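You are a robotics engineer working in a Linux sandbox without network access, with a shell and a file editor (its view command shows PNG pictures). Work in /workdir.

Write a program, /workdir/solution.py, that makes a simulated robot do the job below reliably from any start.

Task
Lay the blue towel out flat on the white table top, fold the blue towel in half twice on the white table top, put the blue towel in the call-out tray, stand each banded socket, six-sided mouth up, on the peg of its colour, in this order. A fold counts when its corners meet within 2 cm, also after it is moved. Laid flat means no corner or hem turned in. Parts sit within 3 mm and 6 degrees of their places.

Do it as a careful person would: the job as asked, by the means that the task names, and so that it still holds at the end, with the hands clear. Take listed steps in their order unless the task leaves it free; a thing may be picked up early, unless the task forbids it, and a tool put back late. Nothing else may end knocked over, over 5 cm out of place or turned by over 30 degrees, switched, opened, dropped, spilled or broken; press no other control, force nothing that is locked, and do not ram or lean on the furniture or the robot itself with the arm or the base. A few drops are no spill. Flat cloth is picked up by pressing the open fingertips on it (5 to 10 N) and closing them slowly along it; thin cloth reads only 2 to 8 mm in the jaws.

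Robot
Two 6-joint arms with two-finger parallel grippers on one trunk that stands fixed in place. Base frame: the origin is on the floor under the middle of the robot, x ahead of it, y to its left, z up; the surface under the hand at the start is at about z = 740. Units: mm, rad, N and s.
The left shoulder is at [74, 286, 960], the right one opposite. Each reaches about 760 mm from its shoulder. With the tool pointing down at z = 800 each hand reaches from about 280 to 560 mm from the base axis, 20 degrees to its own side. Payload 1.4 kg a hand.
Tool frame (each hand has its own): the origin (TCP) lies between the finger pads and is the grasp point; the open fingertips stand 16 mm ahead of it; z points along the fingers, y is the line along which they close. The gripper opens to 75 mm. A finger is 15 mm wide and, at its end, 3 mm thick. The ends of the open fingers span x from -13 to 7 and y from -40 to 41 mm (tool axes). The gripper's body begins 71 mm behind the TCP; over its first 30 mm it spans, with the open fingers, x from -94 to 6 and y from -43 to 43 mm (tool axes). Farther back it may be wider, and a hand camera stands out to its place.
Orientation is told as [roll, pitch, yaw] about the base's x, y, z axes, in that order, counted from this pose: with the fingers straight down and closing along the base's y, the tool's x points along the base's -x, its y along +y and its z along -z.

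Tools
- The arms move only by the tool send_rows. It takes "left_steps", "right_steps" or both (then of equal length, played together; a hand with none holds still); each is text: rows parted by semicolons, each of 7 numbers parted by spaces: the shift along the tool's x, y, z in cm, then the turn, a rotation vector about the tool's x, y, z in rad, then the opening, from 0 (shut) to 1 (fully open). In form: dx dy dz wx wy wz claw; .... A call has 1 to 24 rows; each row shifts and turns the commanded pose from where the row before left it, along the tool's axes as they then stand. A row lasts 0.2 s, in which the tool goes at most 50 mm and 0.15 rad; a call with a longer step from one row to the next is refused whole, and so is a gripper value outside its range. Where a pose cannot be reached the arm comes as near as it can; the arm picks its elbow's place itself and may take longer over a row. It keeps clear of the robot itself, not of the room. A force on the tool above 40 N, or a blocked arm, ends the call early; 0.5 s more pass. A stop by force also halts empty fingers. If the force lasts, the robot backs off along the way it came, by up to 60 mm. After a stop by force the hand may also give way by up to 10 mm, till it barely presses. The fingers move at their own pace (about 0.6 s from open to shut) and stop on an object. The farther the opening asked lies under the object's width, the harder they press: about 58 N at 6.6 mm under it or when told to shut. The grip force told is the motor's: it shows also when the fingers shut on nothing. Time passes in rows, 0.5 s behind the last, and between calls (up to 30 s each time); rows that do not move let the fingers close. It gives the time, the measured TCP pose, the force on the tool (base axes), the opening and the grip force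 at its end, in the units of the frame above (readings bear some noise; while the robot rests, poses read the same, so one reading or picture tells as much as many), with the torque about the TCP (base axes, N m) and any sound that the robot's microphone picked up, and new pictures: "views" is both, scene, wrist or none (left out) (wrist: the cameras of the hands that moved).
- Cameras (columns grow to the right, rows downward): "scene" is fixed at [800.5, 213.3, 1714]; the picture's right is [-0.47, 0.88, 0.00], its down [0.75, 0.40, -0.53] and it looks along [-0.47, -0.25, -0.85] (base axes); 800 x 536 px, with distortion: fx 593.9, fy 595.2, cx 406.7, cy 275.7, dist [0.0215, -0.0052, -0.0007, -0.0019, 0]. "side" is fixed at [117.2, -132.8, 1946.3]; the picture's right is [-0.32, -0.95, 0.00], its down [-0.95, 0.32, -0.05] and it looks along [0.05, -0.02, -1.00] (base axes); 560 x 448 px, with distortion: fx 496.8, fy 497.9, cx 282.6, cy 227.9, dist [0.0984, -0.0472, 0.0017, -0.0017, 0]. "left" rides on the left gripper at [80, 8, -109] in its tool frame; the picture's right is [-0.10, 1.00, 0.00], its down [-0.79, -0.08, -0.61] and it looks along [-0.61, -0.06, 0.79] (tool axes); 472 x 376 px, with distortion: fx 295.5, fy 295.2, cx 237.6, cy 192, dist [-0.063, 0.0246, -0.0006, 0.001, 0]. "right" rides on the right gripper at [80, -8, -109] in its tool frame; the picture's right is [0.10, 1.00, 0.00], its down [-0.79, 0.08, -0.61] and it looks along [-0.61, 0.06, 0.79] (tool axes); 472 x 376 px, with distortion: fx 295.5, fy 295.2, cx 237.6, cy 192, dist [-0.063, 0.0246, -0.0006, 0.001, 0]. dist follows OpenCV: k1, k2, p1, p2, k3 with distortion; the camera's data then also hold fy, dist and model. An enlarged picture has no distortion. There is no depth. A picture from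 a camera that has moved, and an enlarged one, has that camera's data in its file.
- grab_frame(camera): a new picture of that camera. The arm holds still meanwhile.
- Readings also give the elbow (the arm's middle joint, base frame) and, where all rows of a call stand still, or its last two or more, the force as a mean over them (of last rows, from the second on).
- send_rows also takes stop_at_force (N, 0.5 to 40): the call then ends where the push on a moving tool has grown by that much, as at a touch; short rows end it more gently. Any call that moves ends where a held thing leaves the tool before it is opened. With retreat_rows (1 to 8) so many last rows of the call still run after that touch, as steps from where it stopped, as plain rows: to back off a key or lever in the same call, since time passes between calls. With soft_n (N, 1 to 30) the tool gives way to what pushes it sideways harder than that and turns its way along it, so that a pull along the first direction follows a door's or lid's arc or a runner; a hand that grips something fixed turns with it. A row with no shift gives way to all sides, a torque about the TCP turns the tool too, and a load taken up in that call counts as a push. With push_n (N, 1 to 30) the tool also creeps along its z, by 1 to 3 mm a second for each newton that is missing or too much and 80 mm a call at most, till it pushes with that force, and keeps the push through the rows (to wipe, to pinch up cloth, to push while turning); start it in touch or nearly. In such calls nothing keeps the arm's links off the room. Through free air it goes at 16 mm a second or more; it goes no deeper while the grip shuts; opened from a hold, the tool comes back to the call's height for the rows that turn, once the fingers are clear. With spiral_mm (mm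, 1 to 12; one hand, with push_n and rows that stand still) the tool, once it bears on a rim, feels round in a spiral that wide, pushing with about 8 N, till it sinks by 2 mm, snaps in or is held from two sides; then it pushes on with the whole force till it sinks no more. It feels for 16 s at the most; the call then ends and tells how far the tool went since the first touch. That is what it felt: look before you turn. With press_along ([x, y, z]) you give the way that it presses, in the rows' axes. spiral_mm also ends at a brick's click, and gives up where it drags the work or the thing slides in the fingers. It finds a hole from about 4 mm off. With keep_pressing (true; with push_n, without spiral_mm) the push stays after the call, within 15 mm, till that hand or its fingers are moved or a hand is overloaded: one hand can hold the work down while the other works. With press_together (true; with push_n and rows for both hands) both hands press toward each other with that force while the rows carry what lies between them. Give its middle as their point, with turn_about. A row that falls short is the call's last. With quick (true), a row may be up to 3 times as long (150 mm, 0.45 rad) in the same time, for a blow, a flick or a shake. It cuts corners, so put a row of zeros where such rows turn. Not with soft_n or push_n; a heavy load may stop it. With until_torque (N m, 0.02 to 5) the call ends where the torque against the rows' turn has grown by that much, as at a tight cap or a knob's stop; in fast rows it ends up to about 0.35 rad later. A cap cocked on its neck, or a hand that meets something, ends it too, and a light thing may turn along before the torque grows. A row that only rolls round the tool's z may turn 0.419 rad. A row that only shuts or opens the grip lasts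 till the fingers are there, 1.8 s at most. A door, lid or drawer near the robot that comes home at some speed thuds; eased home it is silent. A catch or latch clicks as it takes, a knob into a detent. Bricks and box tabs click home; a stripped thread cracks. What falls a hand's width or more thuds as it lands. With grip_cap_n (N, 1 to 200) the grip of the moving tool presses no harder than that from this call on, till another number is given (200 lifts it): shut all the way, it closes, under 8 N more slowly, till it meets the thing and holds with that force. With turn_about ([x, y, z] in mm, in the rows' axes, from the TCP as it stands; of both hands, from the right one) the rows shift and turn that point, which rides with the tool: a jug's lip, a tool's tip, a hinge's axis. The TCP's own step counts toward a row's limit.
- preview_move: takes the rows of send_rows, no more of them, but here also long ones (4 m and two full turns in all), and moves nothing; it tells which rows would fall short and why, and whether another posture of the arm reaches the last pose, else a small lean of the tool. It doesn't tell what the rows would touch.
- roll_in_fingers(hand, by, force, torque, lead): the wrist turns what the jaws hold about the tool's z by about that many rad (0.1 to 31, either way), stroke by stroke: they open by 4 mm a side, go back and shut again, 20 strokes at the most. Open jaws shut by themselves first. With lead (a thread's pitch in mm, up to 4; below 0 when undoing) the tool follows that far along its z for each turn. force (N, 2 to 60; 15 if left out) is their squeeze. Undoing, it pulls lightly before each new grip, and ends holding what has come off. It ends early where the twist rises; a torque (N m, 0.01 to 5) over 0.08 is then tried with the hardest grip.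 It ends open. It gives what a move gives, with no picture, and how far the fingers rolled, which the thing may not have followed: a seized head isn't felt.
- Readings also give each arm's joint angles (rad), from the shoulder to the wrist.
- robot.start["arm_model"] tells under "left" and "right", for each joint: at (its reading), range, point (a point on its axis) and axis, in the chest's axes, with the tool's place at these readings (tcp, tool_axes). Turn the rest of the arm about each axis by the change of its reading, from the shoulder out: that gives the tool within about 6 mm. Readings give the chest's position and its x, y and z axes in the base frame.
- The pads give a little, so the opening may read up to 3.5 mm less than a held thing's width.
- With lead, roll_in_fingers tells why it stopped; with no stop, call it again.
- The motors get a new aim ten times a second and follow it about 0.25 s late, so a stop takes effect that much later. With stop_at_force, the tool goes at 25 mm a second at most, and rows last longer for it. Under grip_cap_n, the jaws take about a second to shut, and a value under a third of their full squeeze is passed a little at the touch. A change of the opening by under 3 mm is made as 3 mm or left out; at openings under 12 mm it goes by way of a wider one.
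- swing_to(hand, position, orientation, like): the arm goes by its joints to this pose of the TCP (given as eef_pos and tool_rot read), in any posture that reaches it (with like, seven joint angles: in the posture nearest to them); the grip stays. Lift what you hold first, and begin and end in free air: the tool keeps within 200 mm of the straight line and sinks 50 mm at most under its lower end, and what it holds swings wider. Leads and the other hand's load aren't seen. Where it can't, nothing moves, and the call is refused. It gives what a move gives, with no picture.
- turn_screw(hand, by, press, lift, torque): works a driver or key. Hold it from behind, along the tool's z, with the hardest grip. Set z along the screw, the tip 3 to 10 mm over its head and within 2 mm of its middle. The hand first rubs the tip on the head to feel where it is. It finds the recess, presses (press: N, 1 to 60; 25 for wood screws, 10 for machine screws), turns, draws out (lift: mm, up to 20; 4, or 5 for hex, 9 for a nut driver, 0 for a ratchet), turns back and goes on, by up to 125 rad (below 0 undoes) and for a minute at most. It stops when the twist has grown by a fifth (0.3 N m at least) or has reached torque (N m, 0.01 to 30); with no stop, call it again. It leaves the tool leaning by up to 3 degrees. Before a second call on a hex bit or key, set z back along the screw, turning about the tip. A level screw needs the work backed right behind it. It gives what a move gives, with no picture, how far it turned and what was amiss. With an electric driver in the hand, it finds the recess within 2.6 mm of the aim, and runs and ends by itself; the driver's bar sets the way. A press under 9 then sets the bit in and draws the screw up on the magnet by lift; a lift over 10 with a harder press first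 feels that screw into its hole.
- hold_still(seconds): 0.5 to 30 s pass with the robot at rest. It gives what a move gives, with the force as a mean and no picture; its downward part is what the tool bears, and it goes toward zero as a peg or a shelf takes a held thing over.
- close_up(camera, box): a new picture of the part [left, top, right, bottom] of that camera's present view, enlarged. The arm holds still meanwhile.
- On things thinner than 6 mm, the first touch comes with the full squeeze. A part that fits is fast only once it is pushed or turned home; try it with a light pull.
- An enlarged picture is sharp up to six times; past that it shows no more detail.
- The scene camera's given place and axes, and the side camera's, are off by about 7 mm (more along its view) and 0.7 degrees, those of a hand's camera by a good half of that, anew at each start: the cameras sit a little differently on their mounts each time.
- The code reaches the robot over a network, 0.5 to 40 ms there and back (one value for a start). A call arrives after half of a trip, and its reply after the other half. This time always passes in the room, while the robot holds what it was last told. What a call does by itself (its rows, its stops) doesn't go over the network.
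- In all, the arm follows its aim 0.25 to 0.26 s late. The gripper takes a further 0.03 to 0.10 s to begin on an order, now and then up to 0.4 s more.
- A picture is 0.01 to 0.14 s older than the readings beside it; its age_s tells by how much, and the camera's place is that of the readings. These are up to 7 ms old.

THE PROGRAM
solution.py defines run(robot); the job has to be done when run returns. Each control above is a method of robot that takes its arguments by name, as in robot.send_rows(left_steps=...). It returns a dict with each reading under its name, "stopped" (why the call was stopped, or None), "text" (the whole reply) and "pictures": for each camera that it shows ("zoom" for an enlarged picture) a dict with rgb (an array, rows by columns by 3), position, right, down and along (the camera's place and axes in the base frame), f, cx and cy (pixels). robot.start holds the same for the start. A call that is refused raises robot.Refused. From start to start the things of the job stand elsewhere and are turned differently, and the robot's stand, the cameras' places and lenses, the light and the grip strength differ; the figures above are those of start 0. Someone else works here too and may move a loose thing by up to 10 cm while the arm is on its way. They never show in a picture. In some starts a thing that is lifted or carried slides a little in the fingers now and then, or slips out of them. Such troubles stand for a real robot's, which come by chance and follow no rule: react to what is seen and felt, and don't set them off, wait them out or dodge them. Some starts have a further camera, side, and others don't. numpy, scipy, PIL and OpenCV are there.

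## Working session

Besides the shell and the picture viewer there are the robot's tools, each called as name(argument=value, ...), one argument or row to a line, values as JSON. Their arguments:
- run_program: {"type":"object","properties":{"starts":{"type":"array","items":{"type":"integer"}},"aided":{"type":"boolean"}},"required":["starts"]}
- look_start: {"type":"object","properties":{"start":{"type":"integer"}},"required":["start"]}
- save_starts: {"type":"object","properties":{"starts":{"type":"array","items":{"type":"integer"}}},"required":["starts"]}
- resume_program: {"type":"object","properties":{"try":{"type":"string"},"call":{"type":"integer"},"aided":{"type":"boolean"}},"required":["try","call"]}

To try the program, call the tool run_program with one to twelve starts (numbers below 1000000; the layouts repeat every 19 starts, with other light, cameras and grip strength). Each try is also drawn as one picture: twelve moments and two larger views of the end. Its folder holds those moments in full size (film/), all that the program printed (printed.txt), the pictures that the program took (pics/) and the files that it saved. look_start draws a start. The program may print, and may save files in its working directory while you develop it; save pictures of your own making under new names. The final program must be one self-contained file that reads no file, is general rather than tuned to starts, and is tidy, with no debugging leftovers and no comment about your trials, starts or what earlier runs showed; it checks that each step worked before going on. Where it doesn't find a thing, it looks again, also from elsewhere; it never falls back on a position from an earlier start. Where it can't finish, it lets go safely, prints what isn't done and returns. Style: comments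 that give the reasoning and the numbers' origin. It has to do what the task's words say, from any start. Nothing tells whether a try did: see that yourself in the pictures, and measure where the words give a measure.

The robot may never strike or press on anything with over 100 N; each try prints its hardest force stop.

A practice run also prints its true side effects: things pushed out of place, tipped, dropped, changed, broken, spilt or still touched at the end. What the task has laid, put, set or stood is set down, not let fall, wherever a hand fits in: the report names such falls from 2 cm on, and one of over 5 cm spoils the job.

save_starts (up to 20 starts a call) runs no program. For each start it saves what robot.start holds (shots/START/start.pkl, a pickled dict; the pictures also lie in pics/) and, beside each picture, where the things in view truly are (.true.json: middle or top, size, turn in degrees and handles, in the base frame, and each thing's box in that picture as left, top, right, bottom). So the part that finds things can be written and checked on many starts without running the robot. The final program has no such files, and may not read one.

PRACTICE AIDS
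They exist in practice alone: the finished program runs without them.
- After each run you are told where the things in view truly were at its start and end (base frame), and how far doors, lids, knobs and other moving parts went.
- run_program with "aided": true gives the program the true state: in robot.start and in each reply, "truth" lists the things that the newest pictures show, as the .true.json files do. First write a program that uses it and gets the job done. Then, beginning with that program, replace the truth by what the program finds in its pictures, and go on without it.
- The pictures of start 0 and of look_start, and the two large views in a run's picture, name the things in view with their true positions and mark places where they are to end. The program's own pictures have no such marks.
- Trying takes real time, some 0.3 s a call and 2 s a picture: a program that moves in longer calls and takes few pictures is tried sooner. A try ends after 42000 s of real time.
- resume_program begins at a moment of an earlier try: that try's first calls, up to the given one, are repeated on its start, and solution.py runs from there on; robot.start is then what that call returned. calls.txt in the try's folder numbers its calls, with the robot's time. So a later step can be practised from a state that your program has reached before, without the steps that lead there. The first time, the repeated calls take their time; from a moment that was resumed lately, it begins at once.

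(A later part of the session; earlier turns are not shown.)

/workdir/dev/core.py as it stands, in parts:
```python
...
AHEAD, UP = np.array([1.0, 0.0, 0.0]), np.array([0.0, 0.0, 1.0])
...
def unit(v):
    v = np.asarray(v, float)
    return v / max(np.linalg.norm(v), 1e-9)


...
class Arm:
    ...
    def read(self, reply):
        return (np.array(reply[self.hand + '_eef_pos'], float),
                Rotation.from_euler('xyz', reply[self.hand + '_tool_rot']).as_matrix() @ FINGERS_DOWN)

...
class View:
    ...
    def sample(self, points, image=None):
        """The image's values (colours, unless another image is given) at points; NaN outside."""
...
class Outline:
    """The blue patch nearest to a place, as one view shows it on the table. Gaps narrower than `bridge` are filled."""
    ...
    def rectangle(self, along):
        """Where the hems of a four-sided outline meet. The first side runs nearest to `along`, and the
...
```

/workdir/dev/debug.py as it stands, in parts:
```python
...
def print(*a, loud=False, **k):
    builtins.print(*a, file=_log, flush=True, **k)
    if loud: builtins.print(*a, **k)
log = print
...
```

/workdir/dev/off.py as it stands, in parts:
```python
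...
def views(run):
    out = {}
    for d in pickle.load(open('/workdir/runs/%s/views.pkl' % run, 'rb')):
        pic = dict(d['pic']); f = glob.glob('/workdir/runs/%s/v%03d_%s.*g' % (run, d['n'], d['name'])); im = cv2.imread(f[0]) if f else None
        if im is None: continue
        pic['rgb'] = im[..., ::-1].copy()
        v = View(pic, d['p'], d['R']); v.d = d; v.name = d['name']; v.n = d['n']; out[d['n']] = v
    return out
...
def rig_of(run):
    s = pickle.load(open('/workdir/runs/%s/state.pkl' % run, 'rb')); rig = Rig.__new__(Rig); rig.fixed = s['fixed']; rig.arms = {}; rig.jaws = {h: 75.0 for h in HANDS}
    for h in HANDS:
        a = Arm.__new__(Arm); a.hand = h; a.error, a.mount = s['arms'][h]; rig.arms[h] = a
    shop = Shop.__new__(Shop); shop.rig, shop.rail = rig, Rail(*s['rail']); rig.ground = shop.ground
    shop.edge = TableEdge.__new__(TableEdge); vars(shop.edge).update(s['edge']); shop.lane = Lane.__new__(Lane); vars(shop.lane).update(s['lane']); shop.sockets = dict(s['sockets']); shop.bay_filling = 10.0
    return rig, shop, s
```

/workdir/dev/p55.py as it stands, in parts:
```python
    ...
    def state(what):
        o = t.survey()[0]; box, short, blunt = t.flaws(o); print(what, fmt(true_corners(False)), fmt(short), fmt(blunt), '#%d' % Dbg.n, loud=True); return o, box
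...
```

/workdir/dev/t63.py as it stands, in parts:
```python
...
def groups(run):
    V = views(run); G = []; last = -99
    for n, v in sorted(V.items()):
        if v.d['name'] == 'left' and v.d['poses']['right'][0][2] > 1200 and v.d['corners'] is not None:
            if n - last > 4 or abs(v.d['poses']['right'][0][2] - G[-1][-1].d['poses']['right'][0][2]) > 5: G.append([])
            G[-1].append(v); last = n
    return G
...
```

View /workdir/tmp/a.png

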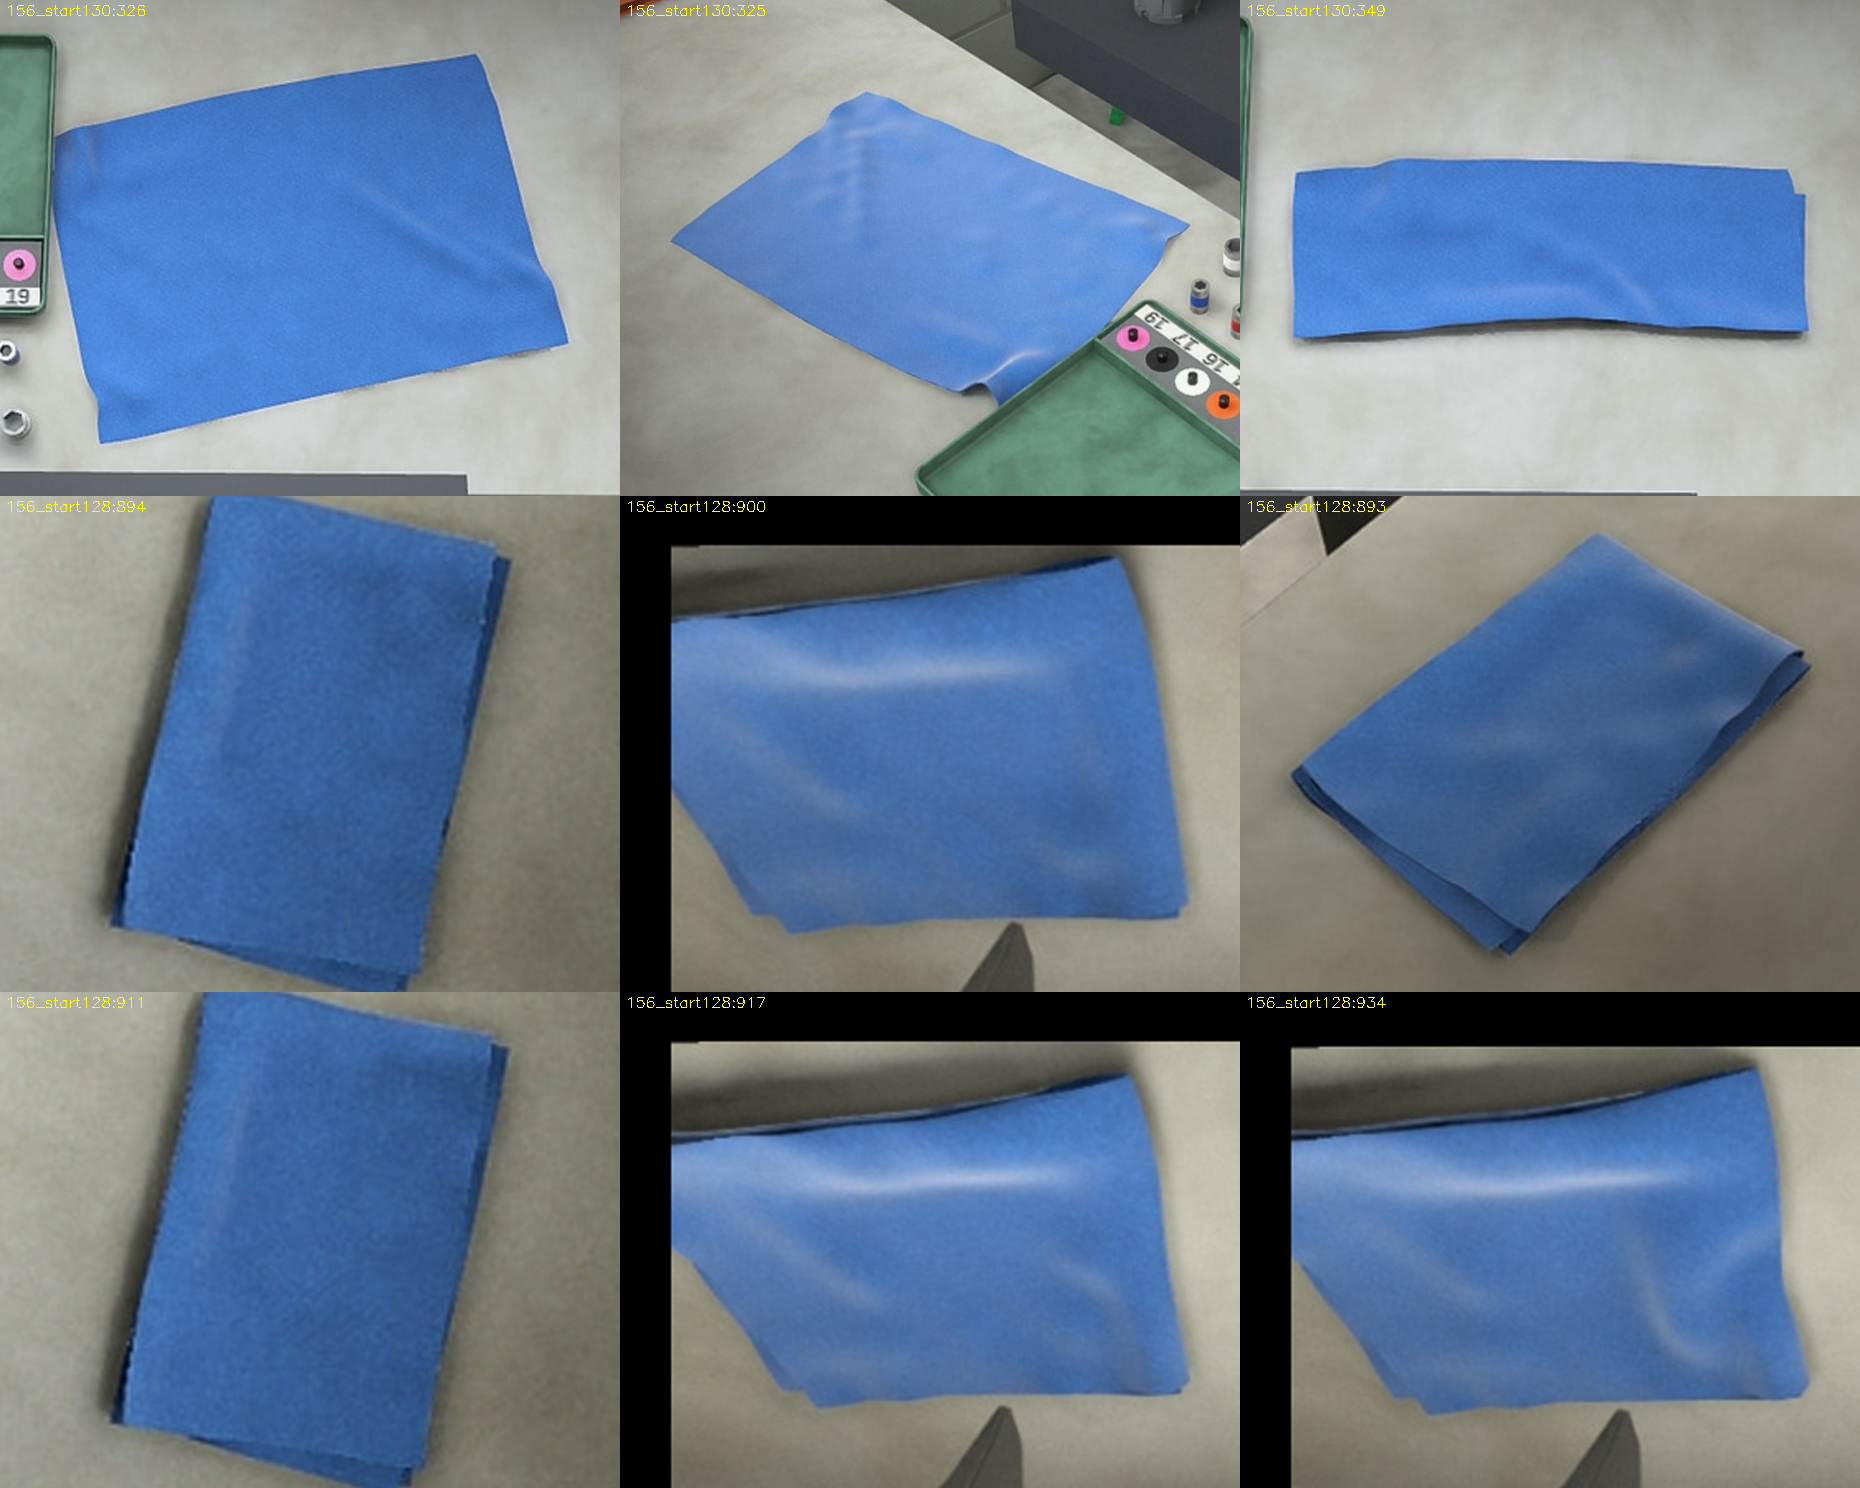

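```bash
cd /workdir/dev; cat > s11.py <<'EOF'
import glob,re,numpy as np
rows=[]
for f in glob.glob('/workdir/runs/*/log.txt'):
    run=f.split('/')[-2]
    if int(run.split('_')[0])<110: continue
    L=open(f).read().split('\n'); cur=None
    for i,l in enumerate(L):
        if l.startswith('flat?'): fl=l[6:]
        if l.startswith('diagonals'): dg=l.split()[1]
        m=re.match(r'RES state(\d) .* d01 (\d+) d23 (\d+) d03 (\d+) d12 (\d+) d02 (\d+) d13 (\d+)',l)
        if m and 'True' in L[i-1]:
            k=int(m[1]); d=list(map(int,m.groups()[1:]))
            g=next((x for x in L[i+1:i+6] if x.startswith('folded?')),None)
            if not g: continue
            a=g.split(); over=eval(a[2]); bl=eval(a[4])
            if k==1: cur=dict(run=run,s1=(max(d[:2]),over,bl,a[6],a[-1]),flat=locals().get('fl'),dg=locals().get('dg')); rows.append(cur)
            elif cur: cur['s%d'%k]=(max(d),over,bl,a[6],a[-1])
rows.sort(key=lambda r:max(r['s1'][2][2:]))
f=lambda s:'%3d %-15s %-13s %s'%(s[0],str(s[1]).replace(' ',''),str(s[2]).replace(' ',''),s[4][2:]) if s else ''
for r in rows: print('%-13s'%r['run'],f(r['s1']),'|',f(r.get('s2')),'|',f(r.get('s3')))
EOF
python3 s11.py; grep -c "STEP 2 False" ../runs/1[1-5]*/log.txt | grep -v ":0"; grep -A1 "survey at 3[24][69]" ../runs/156_start130/log.txt
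```

```text
147_start40     8 [-1,4,0,2]      [2,5,3,1]     011 |  16 [8,-1,9,-2]     [4,7,2,3]     010 | 
156_start128    4 [2,3,2,2]       [1,1,3,3]     011 |  16 [-1,8,1,0]      [3,3,9,5]     012 | 
124_start37    11 [2,2,2,5]       [2,0,3,2]     050 |  24 [1,10,3,2]      [6,1,10,5]    053 | 
124_start33     5 [1,2,0,3]       [2,0,3,2]     035 |  10 [-1,-1,-1,-3]   [6,3,2,4]     993 |   9 [-1,0,-1,-2]    [3,3,2,4]     999
152_start50     5 [3,-1,1,-1]     [1,1,4,4]     007 |   7 [-1,-1,0,-3]    [4,3,2,3]     008 |   8 [-1,0,0,-2]     [4,4,2,3]     011
124_start25     6 [-1,6,2,4]      [3,1,3,4]     035 |   7 [-3,-2,0,-1]    [3,5,5,4]     987 |   5 [-4,-2,-2,-2]   [2,4,4,4]     984
156_start124    8 [-6,-1,-3,-1]   [2,1,3,4]     008 |  14 [-3,5,-2,1]     [5,4,8,4]     008 |  16 [0,8,3,1]       [4,3,9,2]     006
131_start71     8 [2,1,1,1]       [1,1,2,4]     008 |  10 [-2,-1,1,0]     [4,2,5,6]     007 |   7 [-1,0,0,0]      [4,3,3,4]     008
156_start128    8 [0,-1,1,3]      [0,1,3,4]     011 |  19 [1,-3,4,-3]     [4,2,7,5]     012 | 
113_start5      5 [0,0,3,0]       [6,1,4,4]     015 |   6 [0,1,3,2]       [5,2,4,2]     028 | 
147_start47    11 [-2,1,0,3]      [1,1,4,1]     007 |  15 [4,-3,3,-1]     [5,1,6,1]     006 |  14 [-4,4,-12,-9]   [1,2,11,29]   008
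113_start2     15 [0,-2,2,-1]     [2,0,4,4]     998 |  25 [-1,8,1,3]      [5,8,5,4]     044 | 
131_start57    11 [-1,-1,3,0]     [2,3,2,4]     008 |  28 [-1,10,1,-2]    [6,12,2,3]    007 | 
152_start66    10 [-3,2,1,4]      [1,0,4,3]     010 |  10 [0,-2,1,-2]     [4,3,3,4]     010 |  10 [0,-1,0,-2]     [2,3,2,5]     008
156_start127    7 [-1,2,0,3]      [1,1,4,3]     006 |  25 [2,0,4,-2]      [3,9,7,4]     007 |  28 [6,2,10,-3]     [4,10,5,8]    007
156_start127   14 [1,2,-1,1]      [1,0,3,4]     007 |  19 [-1,-1,0,-2]    [3,4,2,4]     007 |  17 [-2,0,0,-2]     [2,5,2,4]     006
124_start36     7 [-1,-2,2,2]     [2,1,2,5]     011 |   8 [0,1,0,0]       [7,7,3,1]     004 |   6 [-1,2,0,1]      [7,4,3,2]     012
156_start126   10 [2,-1,2,-1]     [1,1,4,5]     008 |   9 [-1,-2,-1,-2]   [4,2,3,3]     009 |   7 [0,-1,0,0]      [5,3,3,4]     009
131_start60    11 [0,-1,3,0]      [2,1,5,5]     011 |   9 [-1,0,0,-2]     [4,2,6,3]     013 |  10 [0,4,2,1]       [5,2,5,3]     011
156_start121    9 [0,4,2,4]       [1,0,5,5]     011 |  15 [-1,1,0,0]      [3,2,4,6]     012 |  12 [-2,2,-1,-1]    [2,2,6,6]     010
124_start27     6 [0,-1,2,-2]     [1,0,3,5]     004 |  18 [0,4,-1,-2]     [7,7,2,4]     009 |  14 [-1,6,-2,-1]    [5,6,3,3]     015
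156_start123    8 [-2,1,2,1]      [2,1,5,5]     009 |  18 [-2,5,-2,1]     [3,3,8,5]     009 |  19 [1,9,2,0]       [3,2,9,3]     009
156_start120    7 [-4,3,2,1]      [1,1,5,5]     010 |   9 [0,-1,1,0]      [5,1,4,4]     010 |   7 [-3,1,0,0]      [3,1,4,4]     011
131_start72     7 [2,2,4,2]       [2,2,3,5]     008 |  14 [0,2,2,0]       [4,3,5,2]     008 |  13 [1,4,3,1]       [5,4,6,3]     007
124_start20    11 [1,3,2,1]       [5,1,3,5]     033 |  17 [1,2,2,0]       [8,3,4,8]     018 |  13 [-4,-1,-2,-1]   [2,5,2,6]     989
147_start48    32 [0,3,4,3]       [5,2,5,4]     013 |  35 [-1,-1,-3,-2]   [5,3,2,4]     013 |   9 [0,0,1,2]       [5,8,3,2]     013
124_start19    18 [-4,3,-1,4]     [3,1,4,5]     023 |  17 [-2,0,-1,-2]    [4,8,1,2]     997 |  15 [-3,2,0,-3]     [3,5,2,2]     996
152_start43     5 [-2,4,1,0]      [13,1,5,4]    007 |  22 [2,3,1,-1]      [3,12,13,5]   008 |  20 [-4,7,0,-1]     [0,11,11,7]   007
152_start48     7 [1,0,6,3]       [4,3,6,4]     014 |  15 [-1,-3,-1,-1]   [3,0,5,2]     013 |  13 [-3,3,0,1]      [5,4,5,1]     014
113_start12    30 [4,-4,5,-1]     [0,0,6,3]     008 |  34 [1,7,4,4]       [5,6,4,5]     058 | 
156_start133   15 [0,-4,2,-2]     [2,0,6,3]     010 |  16 [1,-7,0,-6]     [6,4,3,5]     011 |  12 [-2,0,-1,0]     [6,4,3,3]     010
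124_start30    16 [2,5,3,3]       [0,0,3,6]     044 |  15 [1,6,1,-1]      [4,3,3,4]     029 |  15 [-2,3,-3,-2]    [1,4,3,6]     998
124_start37    46 [3,-1,7,4]      [1,1,6,4]     048 |  61 [-6,-1,1,1]     [14,3,2,9]    995 |  71 [5,-21,8,1]     [7,5,11,11]   955
147_start44     9 [0,-1,0,2]      [1,0,2,6]     009 |  22 [-2,-3,2,-3]    [5,3,9,6]     010 |  17 [2,0,1,-1]      [3,3,8,8]     009
147_start38    11 [-3,1,2,0]      [2,2,4,6]     012 |  13 [-1,-2,0,-2]    [6,4,2,3]     011 |  12 [0,2,2,-1]      [5,4,3,3]     012
131_start66    14 [-3,3,1,1]      [1,4,6,4]     009 |  14 [1,-2,2,-1]     [5,2,3,6]     009 |  14 [-2,-1,0,-2]    [1,3,3,6]     008
113_start17     9 [-2,-1,4,2]     [3,2,7,6]     004 |  18 [-2,2,0,2]      [4,10,8,3]    013 | 
113_start9     14 [1,-6,5,1]      [2,1,7,6]     992 |  | 
113_start9     15 [1,-2,5,-4]     [3,1,5,7]     998 |  13 [0,5,2,4]       [3,1,2,5]     049 | 
113_start16    31 [2,-5,5,0]      [2,0,7,4]     994 |  32 [-1,11,4,6]     [7,10,3,6]    063 | 
113_start3     13 [-3,-3,2,0]     [5,1,7,4]     990 |  21 [0,3,-1,2]      [5,9,3,3]     025 | 
152_start83    13 [-3,2,3,2]      [1,1,7,5]     009 |  23 [-2,-1,3,-4]    [1,4,12,4]    010 |  22 [-2,-1,1,-3]    [0,4,8,8]     009
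131_start81    22 [-5,3,0,3]      [5,1,7,5]     008 |  18 [-2,5,-3,-1]    [3,6,9,2]     008 |  17 [-2,7,-2,1]     [4,6,7,2]     007
124_start29     7 [2,0,6,-1]      [4,4,7,6]     026 |  14 [-2,-2,0,-1]    [5,11,2,1]    990 |  12 [1,2,2,2]       [7,3,2,2]     030
113_start4     21 [4,-3,5,-5]     [1,1,3,8]     002 |  15 [2,1,2,2]       [7,4,3,5]     027 | 
151_start49    10 [2,0,3,3]       [2,0,8,2]     009 |  17 [-2,-1,-1,-1]   [3,4,3,6]     010 |  15 [4,1,4,-1]      [4,7,3,7]     009
156_start123   16 [0,-4,2,2]      [1,1,8,4]     013 |  26 [0,8,2,1]       [5,3,9,5]     009 | 
156_start122   31 [0,-1,0,1]      [1,1,3,8]     006 |  44 [7,-2,13,1]     [3,12,5,2]    032 | 
113_start16    33 [4,-5,7,1]      [2,0,8,4]     001 |  28 [-1,12,2,5]     [5,16,7,3]    062 | 
124_start32    48 [2,3,4,-4]      [5,2,2,8]     014 |  20 [-1,6,-7,6]     [9,8,2,15]    005 |  18 [-3,8,-4,7]     [6,8,5,10]    026
113_start11    13 [4,-3,5,1]      [1,2,8,4]     016 |  16 [2,6,3,3]       [4,7,4,5]     053 | 
152_start54    17 [-2,0,4,4]      [2,1,9,3]     033 |  | 
156_start130   43 [-6,-2,-1,1]    [1,2,10,5]    007 |  38 [0,-3,2,-2]     [3,6,7,3]     012 |  35 [0,1,3,-3]      [3,6,3,2]     008
152_start47    26 [4,3,8,0]       [6,4,10,6]    008 |  45 [12,0,19,3]     [5,9,23,0]    033 | 
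113_start7     20 [2,2,6,-1]      [7,1,5,13]    022 |  13 [0,3,2,2]       [3,8,4,4]     025 | 
../runs/156_start128/log.txt:3
survey at 326 2
     towel [[477,-91,741],[192,-140,741],[281,-557,741],[561,-489,741]] 0.97 top 768.0 apart ['289', '509']
--
survey at 349 2
     towel [[436,-131,741],[436,-137,741],[397,-563,741],[438,-551,741]] 0.5 top 758.0 apart ['43', '433']
```

```bash
cd /workdir; grep -n -B1 -A22 "near hem" runs/156_start119/log.txt | tail -62 | cut -c1-190; echo; grep -n -A16 "near hem" runs/156_start121/log.txt | sed -n 18,50p | cut -c1-190
```

```text
803-  #804 t1490 r24 l [275,577,960] F[2,5,2] o75.0 g0 | r [51,-653,977] F[0,-2,2] o74.8 g0 
--
808-flat? short by [3,94,4,95] area 0.696 blunt [8,3,6,18] turn True
809:near hem [[290,-182,742],[307,-604,742]] 423 outward
810-  #808 t1498 r24 l [381,171,892] F[1,-1,0] o75.0 g0 
811-  #809 t1501 r11 l [324,-171,812] F[0,-1,2] o75.0 g0 
812-  #812 t1505 r14 r [337,-582,805] F[0,1,0] o74.8 g0 
813-  #815 t1507 r2 l [318,-208,784] F[-1,2,0] o48.0 g0 | r [333,-588,784] F[-4,5,1] o47.8 g0 
814-  #816 t1508 r3 l [319,-207,753] F[-6,10,1] o48.0 g0 | r [332,-588,755] F[-1,1,2] o47.8 g0 
815-  #817 t1509 r1 l [319,-208,748] F[-4,6,1] o48.0 g0 | r [332,-589,748] F[-1,0,2] o47.8 g0 
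816-  #818 t1511 r8 l [319,-209,746] F[3,-5,11] o48.0 g0 
817-  #819 t1513 r8 r [333,-588,742] F[-2,2,9] o47.8 g0 
818-  #820 t1522 r12 l [321,-215,746] F[-4,5,10] o5.6 g8 | r [333,-587,742] F[0,0,9] o2.3 g50 
819-  #821 t1523 r2 l [320,-210,756] F[5,-10,-1] o2.2 g50 | r [332,-586,762] F[1,-2,-1] o2.3 g50 
820-  #822 t1526 r11 l [342,-265,1047] F[-3,8,-4] o2.2 g50 | r [345,-631,1047] F[4,-6,4] o2.3 g50 
821-  #823 t1529 r12 r [345,-650,1046] F[-5,10,-5] o2.3 g50 
822-  #824 t1530 r12 r [346,-653,1045] F[1,0,1] o2.3 g50 
823-span 369.9634597986651
824-     towel [[348,-238,811],[329,-264,1016],[336,-667,1035],[363,-663,807]] 0.12 top 1064.0 apart ['230', '484']
825-LAY inward 369.9634597986651
826-  #826 t1535 r21 l [289,-260,793] F[-2,5,0] o2.2 g50 | r [287,-643,794] F[5,-5,-2] o2.3 g50 
827-SNAP over 827     towel [[517,-223,747],[276,-237,768],[282,-654,776],[518,-655,741]] 0.81 top 807.0 apart ['242', '492']
828-  #828 t1536 r4 l [300,-263,752] F[-1,-2,2] o2.2 g50 | r [298,-640,752] F[0,1,2] o2.3 g50 
829-SNAP down 829     towel [[519,-222,746],[283,-235,748],[287,-653,741],[517,-652,741]] 0.81 top 771.0 apart ['236', '490']
830-  #830 t1538 r8 l [301,-266,751] F[-3,6,6] o2.2 g50 | r [299,-639,744] F[2,-4,7] o2.3 g50 
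831-  #831 t1542 r16 l [239,-267,753] F[3,-3,8] o56.3 g0 | r [237,-650,747] F[4,-3,8] o55.2 g0 
--
839-flat? short by [2,0,-2,-1] area 1.008 blunt [5,4,1,6] turn True
840:near hem [[199,-239,742],[202,-659,742]] 420 inward
841-  #838 t1559 r24 l [351,129,892] F[-5,0,-1] o74.5 g0 
842-  #839 t1562 r11 l [239,-223,808] F[2,-3,2] o74.5 g0 
843-LAY outward False
844-  #842 t1565 r8 l [238,-222,1079] F[4,-8,4] o74.5 g0 
845-  #843 t1570 r24 l [185,528,965] F[1,4,2] o74.5 g0 
846-  #844 t1572 r8 l [-97,572,940] F[2,-5,-1] o74.5 g0 
847-survey at 846 1
848-     towel [[494,-231,747],[207,-238,753],[201,-662,741],[495,-665,741]] 1.0 top 753.0 apart ['294', '521']
849-diagonals -0.9
850-flat? short by [2,1,-2,-1] area 1.008 blunt [5,3,1,6] turn True
851:near hem [[199,-239,742],[202,-659,742]] 420 None
852-  #847 t1578 r24 l [349,129,890] F[2,-1,-1] o74.5 g0 
853-  #848 t1581 r11 l [236,-223,806] F[0,-2,0] o74.5 g0 
854-LAY outward False
855-  #851 t1584 r7 l [237,-223,1078] F[4,-9,6] o74.5 g0 
856-  #852 t1590 r24 l [184,528,966] F[1,1,1] o74.5 g0 
857-  #853 t1592 r8 l [-99,571,940] F[4,-4,-2] o74.5 g0 
858-survey at 855 1
859-     towel [[494,-231,747],[207,-238,753],[201,-662,741],[495,-665,741]] 1.0 top 753.0 apart ['294', '521']
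860-diagonals -1.0
861-flat? short by [2,1,-2,-1] area 1.008 blunt [5,3,1,6] turn True
862-  #856 t1597 r17 r [232,-625,806] F[0,0,2] o74.6 g0 
863-  #859 t1598 r1 r [226,-633,784] F[-1,2,0] o47.6 g0 
864-  #860 t1600 r3 r [227,-633,754] F[-2,3,2] o47.6 g0 
865-  #861 t1600 r1 r [227,-634,747] F[-2,0,2] o47.6 g0 
866-  #862 t1602 r8 r [225,-634,744] F[2,-1,10] o47.5 g0 
867-  #863 t1607 r11 r [223,-635,744] F[2,-2,10] o0.0 g38 
868-  #864 t1608 r2 r [225,-634,761] F[-2,4,0] o0.0 g38 
869-  #865 t1610 r7 r [232,-628,807] F[0,0,1] o75.0 g0 
870-  #868 t1611 r1 r [232,-625,786] F[-1,-2,2] o56.0 g0 
871-  #869 t1612 r3 r [230,-625,754] F[1,0,0] o56.0 g0 
872-  #870 t1613 r1 r [231,-625,747] F[0,-1,1] o56.0 g0 
873-  #871 t1615 r8 r [230,-626,744] F[0,3,10] o55.9 g0 

--
201:near hem [[200,-157,742],[152,-586,742]] 432 inward
202-  #202 t382 r24 l [343,160,890] F[5,-2,0] o75.0 g0 
203-  #203 t384 r11 l [251,-167,805] F[-5,10,0] o75.0 g0 
204-LAY outward False
205-  #206 t388 r8 l [251,-167,1079] F[2,-5,3] o75.0 g0 
206-  #207 t393 r24 l [168,530,969] F[1,4,2] o75.0 g0 
207-  #208 t395 r8 l [-99,573,940] F[2,-4,-2] o75.0 g0 
208-survey at 210 2
209-     towel [[151,-590,741],[444,-608,743],[490,-188,741],[199,-157,741]] 1.0 top 746.0 apart ['294', '526']
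210-diagonals -12.2
211-flat? short by [-2,2,2,0] area 1.001 blunt [2,0,7,4] turn True
212:near hem [[200,-156,742],[152,-587,742]] 433 None
213-  #211 t401 r24 l [343,160,895] F[0,0,0] o75.0 g0 
214-  #212 t403 r11 l [251,-165,812] F[-1,0,0] o75.0 g0 
215-LAY outward False
216-  #215 t406 r8 l [251,-165,1076] F[-2,5,-5] o75.0 g0 
217-  #216 t412 r24 l [171,531,967] F[-1,-3,-2] o75.0 g0 
218-  #217 t414 r8 l [-97,574,937] F[2,-6,-2] o75.0 g0 
219-survey at 219 2
220-     towel [[151,-590,741],[444,-608,743],[490,-188,741],[199,-157,741]] 1.0 top 746.0 apart ['294', '526']
221-diagonals -11.8
222-flat? short by [-2,2,2,1] area 1.001 blunt [2,1,7,4] turn True
223:near hem [[200,-157,742],[152,-586,742]] 432 None
224-  #220 t420 r24 l [346,157,892] F[-3,2,-2] o75.0 g0 
225-  #221 t422 r11 l [253,-166,810] F[0,3,0] o75.0 g0 
226-  #224 t426 r11 r [187,-577,805] F[0,0,0] o75.0 g0 
227-  #227 t428 r2 l [253,-187,783] F[-4,10,0] o48.1 g0 | r [187,-583,784] F[-1,4,2] o47.8 g0 
228-  #228 t429 r3 l [252,-187,755] F[-1,6,2] o48.1 g0 | r [186,-584,755] F[-1,3,4] o47.8 g0 
229-  #229 t430 r1 l [252,-186,748] F[3,-7,3] o48.1 g0 | r [187,-584,746] F[0,0,2] o47.8 g0 
230-  #230 t432 r8 l [252,-186,746] F[2,-4,9] o48.1 g0 
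231-  #231 t434 r8 r [187,-583,745] F[0,0,10] o47.8 g0 
232-  #232 t442 r12 l [252,-186,746] F[1,-3,9] o2.8 g10 | r [186,-581,744] F[-1,-1,10] o2.3 g54 
```

```bash
cd /workdir/dev; cat off.py; cat ../src/20_view.py; ls ../runs/156_start121/pics | sed -n 150,175p; grep -n "def look_at" -A22 ../src/30_rig.py
```

```text
import sys, pickle, glob, json
sys.path.insert(0, '/workdir/dev')
from core import *
np.set_printoptions(suppress=True, linewidth=200, precision=1)
def fmt(a, n=0):
    a = np.round(np.asarray(a, float), n)
    return str((a.astype(int) if n == 0 else a).tolist()).replace(' ', '')
import core
core.fmt = fmt; core.Q = {}; core.log = lambda *a, **k: None
def views(run):
    out = {}
    for d in pickle.load(open('/workdir/runs/%s/views.pkl' % run, 'rb')):
        pic = dict(d['pic']); f = glob.glob('/workdir/runs/%s/v%03d_%s.*g' % (run, d['n'], d['name'])); im = cv2.imread(f[0]) if f else None
        if im is None: continue
        pic['rgb'] = im[..., ::-1].copy()
        v = View(pic, d['p'], d['R']); v.d = d; v.name = d['name']; v.n = d['n']; out[d['n']] = v
    return out
def start(n): return pickle.load(open('/workdir/shots/%d/start.pkl' % n, 'rb'))
def save(name, rgb): cv2.imwrite('/workdir/tmp/' + name, np.clip(np.nan_to_num(rgb), 0, 255).astype(np.uint8)[..., ::-1])
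def rig_of(run):
    s = pickle.load(open('/workdir/runs/%s/state.pkl' % run, 'rb')); rig = Rig.__new__(Rig); rig.fixed = s['fixed']; rig.arms = {}; rig.jaws = {h: 75.0 for h in HANDS}
    for h in HANDS:
        a = Arm.__new__(Arm); a.hand = h; a.error, a.mount = s['arms'][h]; rig.arms[h] = a
    shop = Shop.__new__(Shop); shop.rig, shop.rail = rig, Rail(*s['rail']); rig.ground = shop.ground
    shop.edge = TableEdge.__new__(TableEdge); vars(shop.edge).update(s['edge']); shop.lane = Lane.__new__(Lane); vars(shop.lane).update(s['lane']); shop.sockets = dict(s['sockets']); shop.bay_filling = 10.0
    return rig, shop, s


# ----------------------------------------------------------------------------------------------
# Pictures
# ----------------------------------------------------------------------------------------------

class View:
    """A picture with its lens and its camera's pose (the reported one, unless another is given)."""

    def __init__(self, picture, p=None, R=None):
        self.picture = picture
        self.rgb = picture['rgb']
        self.size = np.array(self.rgb.shape[1::-1])
        self.focal = np.array([picture['f'], picture.get('fy', picture['f'])])
        self.centre = np.array([picture['cx'], picture['cy']])
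        self.lens = np.asarray(picture.get('dist', np.zeros(5)), float)
        if R is None:
            p = np.array(picture['position'], float)
            R = Rotation.from_matrix(np.stack([picture[k] for k in ('right', 'down', 'along')], 1)).as_matrix()
        self.p, self.R = p, R

    def moved(self, step, about):
        """The same picture as if taken from a pose shifted by step[:3] and turned by step[3:]."""
        Q = rot(step[3:])
        return View(self.picture, about + Q @ (self.p - about) + step[:3], Q @ self.R)

    def pixels(self, points):
        d = (np.asarray(points, float) - self.p) @ self.R
        z = np.maximum(d[..., 2], 1.0)
        x, y = d[..., 0] / z, d[..., 1] / z
        if self.lens.any():
            k1, k2, p1, p2, _ = self.lens
            r2 = np.minimum(x * x + y * y, 1.5)  # the polynomial folds back far outside the picture
            k = 1 + k1 * r2 + k2 * r2 * r2
            x, y = x * k + 2 * p1 * x * y + p2 * (r2 + 2 * x * x), y * k + p1 * (r2 + 2 * y * y) + 2 * p2 * x * y
        return np.stack([x, y], -1) * self.focal + self.centre

    def shows(self, points, border=0):
        uv = self.pixels(points)
        return ((uv >= border) & (uv <= self.size - 1 - border)).all(-1)

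    def rays(self, pixels):
        xy = (np.asarray(pixels, float) - self.centre) / self.focal
        if self.lens.any():
            xy = cv2.undistortPoints(xy.reshape(-1, 1, 2), np.eye(3), self.lens).reshape(xy.shape)
        return np.concatenate([xy, np.ones_like(xy[..., :1])], -1) @ self.R.T

    def sample(self, points, image=None):
        """The image's values (colours, unless another image is given) at points; NaN outside."""
        uv = self.pixels(points).astype(np.float32)
        count = uv.size // 2
        grid = np.pad(uv.reshape(-1, 2), ((0, 1000 - count % 1000), (0, 0))).reshape(-1, 1000, 2)  # remap wants a picture's shape
        image = np.asarray(self.rgb if image is None else image, np.float32)
        out = cv2.remap(image, grid, None, cv2.INTER_LINEAR, borderValue=(np.nan,) * 4)
        return out.reshape((-1,) + image.shape[2:])[:count].reshape(uv.shape[:-1] + image.shape[2:])


class Plan:
    """A square grid on a level plane, for pictures resampled as seen from straight above."""

    def __init__(self, centre, half, cell):
        self.cell = cell
        self.count = int(2 * half / cell) + 1
        self.origin = np.asarray(centre, float) - [half, half, 0]

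    def points(self):
        steps = np.arange(self.count) * self.cell
        x, y = np.meshgrid(steps, steps)
        return self.origin + np.stack([x, y, np.zeros_like(x)], -1)

    def place(self, cells):
        return at_height(np.asarray(cells, float) * self.cell + self.origin[:2], self.origin[2])

    def cells(self, points):
        return (np.asarray(points, float)[..., :2] - self.origin[:2]) / self.cell


def mosaic(plan, pieces):
    """Pieces together (view, which of the plan's points it shows) into the view of a camera high over the plan.

    Each piece fades out toward its borders, so that no seam passes for an edge. What none shows is NaN.
    """
    points, middle, height = plan.points(), (plan.count - 1) / 2, 1200.0
    weights = [cv2.distanceTransform(np.uint8(shown), cv2.DIST_L2, 3)[..., None] ** 2 for _, shown in pieces]
    colours = sum(weight * np.nan_to_num(view.sample(points)) for weight, (view, _) in zip(weights, pieces))
    rgb = colours / np.where(sum(weights) > 0, sum(weights), np.nan)
    return View(dict(rgb=rgb[::-1], f=height / plan.cell, cx=middle, cy=middle), plan.place([middle, middle]) + height * UP, np.diag([1.0, -1.0, -1.0]))
280_zoom.png
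285_left.json
285_left.png
288_right.json
288_right.png
300_scene.json
300_scene.png
302_zoom.json
302_zoom.png
304_zoom.json
304_zoom.png
311_zoom.json
311_zoom.png
312_zoom.json
312_zoom.png
316_right.json
316_right.png
325_zoom.json
325_zoom.png
326_zoom.json
326_zoom.png
329_right.json
329_right.png
339_zoom.json
339_zoom.png
340_zoom.json
231:    def look_at(self, name, points):
232-        """An enlarged picture that just holds the points, as far as the camera covers them."""
233-        self.steady(name)
234-        whole = self.outlook(name)
235-        uv = np.clip(whole.pixels(points).reshape(-1, 2), 0, whole.size)
236-        share = np.clip((np.ptp(uv, axis=0) / whole.size).max(), 1 / 6, 1)  # sharp up to six times (task)
237-        half = share * whole.size / 2
238-        middle = np.clip((uv.min(0) + uv.max(0)) / 2, half, whole.size - half)
239-        box = [int(v) for v in np.r_[middle - half, middle + half]]
240-        picture = self.call('close_up', camera=name, box=box)['pictures']['zoom']
241-        return View(picture, *self.camera_pose(name))
242-
243-    def parked(self, hand):
244-        """Swung out and back, an arm hides nothing of the table, not even from a camera over the robot's back."""
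245-        yaw = 2.1 if hand == 'left' else -2.1
246-        return at_height(SHOULDER[hand] + 315 * toward(yaw), 940), aim(yaw)
247-
248-    def park(self, hands=HANDS):
249-        """Parks the hands together, one by one if they stop each other, and by their joints if an arm has got stuck."""
250-        def away(group):
251-            return [hand for hand in group if np.linalg.norm(self.tip(hand) - self.parked(hand)[0]) > 30]
252-
253-        for group in [hands] + [[hand] for hand in hands] * 2:
```

```bash
cd /workdir/dev; python3 - <<'EOF'
from off import *
import glob
ims=[]
for run,n in (('156_start121',205),('156_start121',226),('156_start119',841),('156_start119',858),('156_start126',216),('156_start130',330)):
    f=glob.glob('/workdir/runs/%s/v%03d_*.jpg'%(run,n)) or glob.glob('/workdir/runs/%s/v%03d_*.jpg'%(run,n-1)); print(f)
    im=cv2.imread(f[0])[...,::-1]; print(im.shape)
    g=im.astype(np.float32).mean(2); h=(g-cv2.GaussianBlur(g,(0,0),12))*10+128
    ims.append(cv2.resize(np.clip(h,0,255).astype(np.uint8),(708,564)))
cv2.imwrite('/workdir/tmp/a.png',np.vstack([np.hstack(ims[:3]),np.hstack(ims[3:])]))
EOF
```

```text
['/workdir/runs/156_start121/v205_left.jpg']
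(376, 472, 3)
['/workdir/runs/156_start121/v226_right.jpg']
(376, 472, 3)
['/workdir/runs/156_start119/v841_left.jpg']
(376, 472, 3)
['/workdir/runs/156_start119/v858_right.jpg']
(376, 472, 3)
['/workdir/runs/156_start126/v216_left.jpg']
(376, 472, 3)
['/workdir/runs/156_start130/v330_left.jpg']
(376, 472, 3)
```

View /workdir/tmp/a.png

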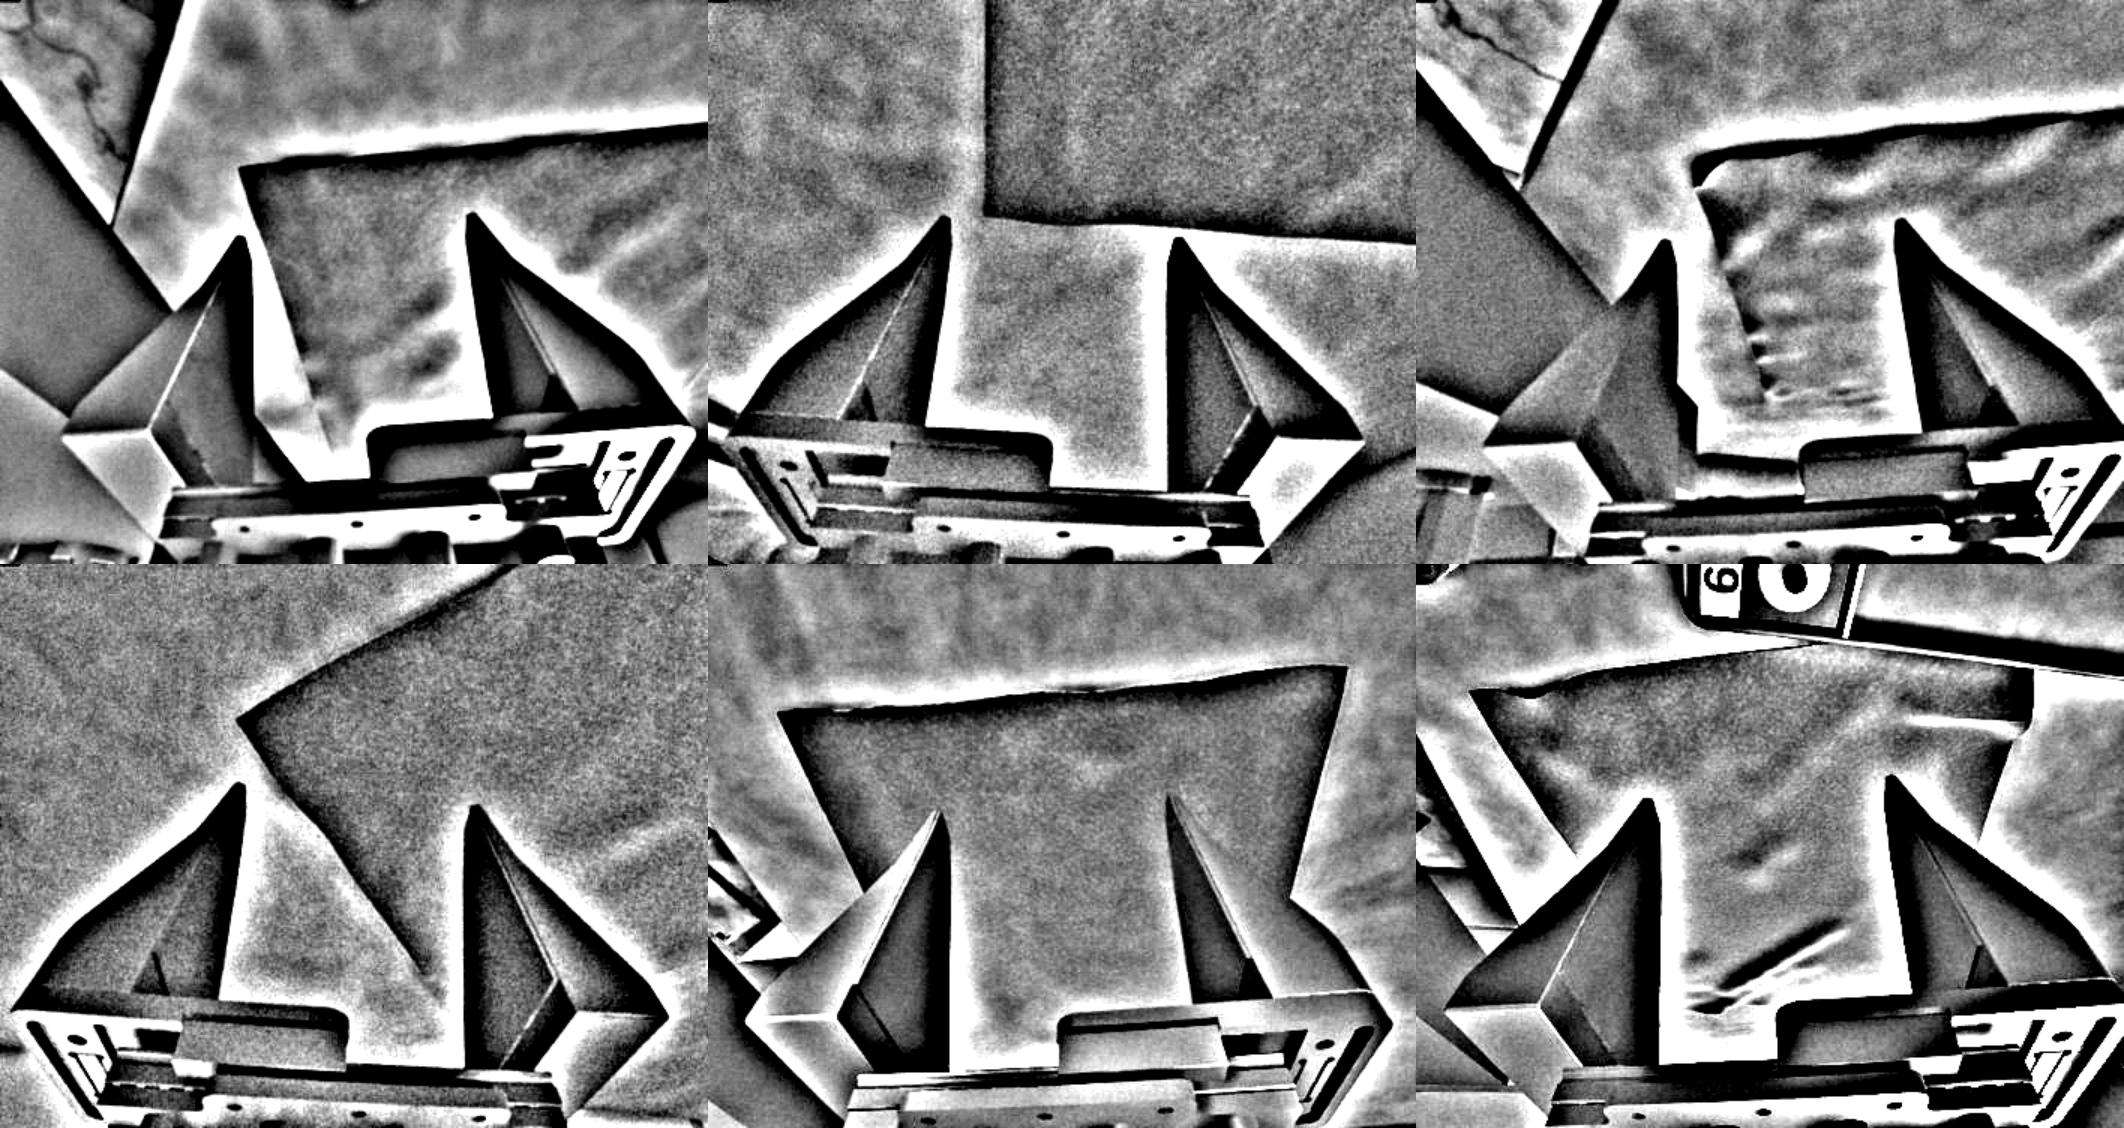

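```bash
cd /workdir/dev; cat > s12.py <<'EOF'
from off import *
ims=[]
for run,ns in (('156_start130',(326,325)),('156_start121',(210,209,287,286)),('156_start126',(212,211)),('156_start128',(331,330,847,846))):
    V=views(run); rig,shop,s=rig_of(run); lane=shop.lane
    for n in ns:
        v=V[n]; c=v.d['corners']; A=np.array([lane.side,lane.out]); nl=int(np.argmax(((c-c.mean(0))@A.T)@(-1,-1)))
        o=Outline(v,c.mean(0),440,shop.rail.covers); box=o.rectangle(lane.side)
        a=unit(box[1]-box[0]+box[2]-box[3]); b=np.cross(UP,a); t=(np.arange(512)-256)*0.5
        P=box.mean(0)+t[None,:,None]*a+t[:,None,None]*b
        g=np.log(np.nan_to_num(v.sample(P),nan=100).mean(2)); g-=cv2.GaussianBlur(g,(0,0),20)
        F=np.abs(np.fft.fftshift(np.fft.fft2(g*np.outer(np.hanning(512),np.hanning(512)))))**2
        F=np.log(cv2.GaussianBlur(F,(0,0),1.5)); F=np.uint8(np.clip((F-np.percentile(F,60))*30,0,255))
        cv2.putText(F,'%s %d %s %s'%(run[-3:],n,v.name,'gB'[nl%2]),(5,15),0,.5,255,1); ims.append(F)
cv2.imwrite('/workdir/tmp/a.png',np.vstack([np.hstack(ims[k:k+4]) for k in (0,4,8)]))
EOF
python3 s12.py
```

```text
(no output)
```

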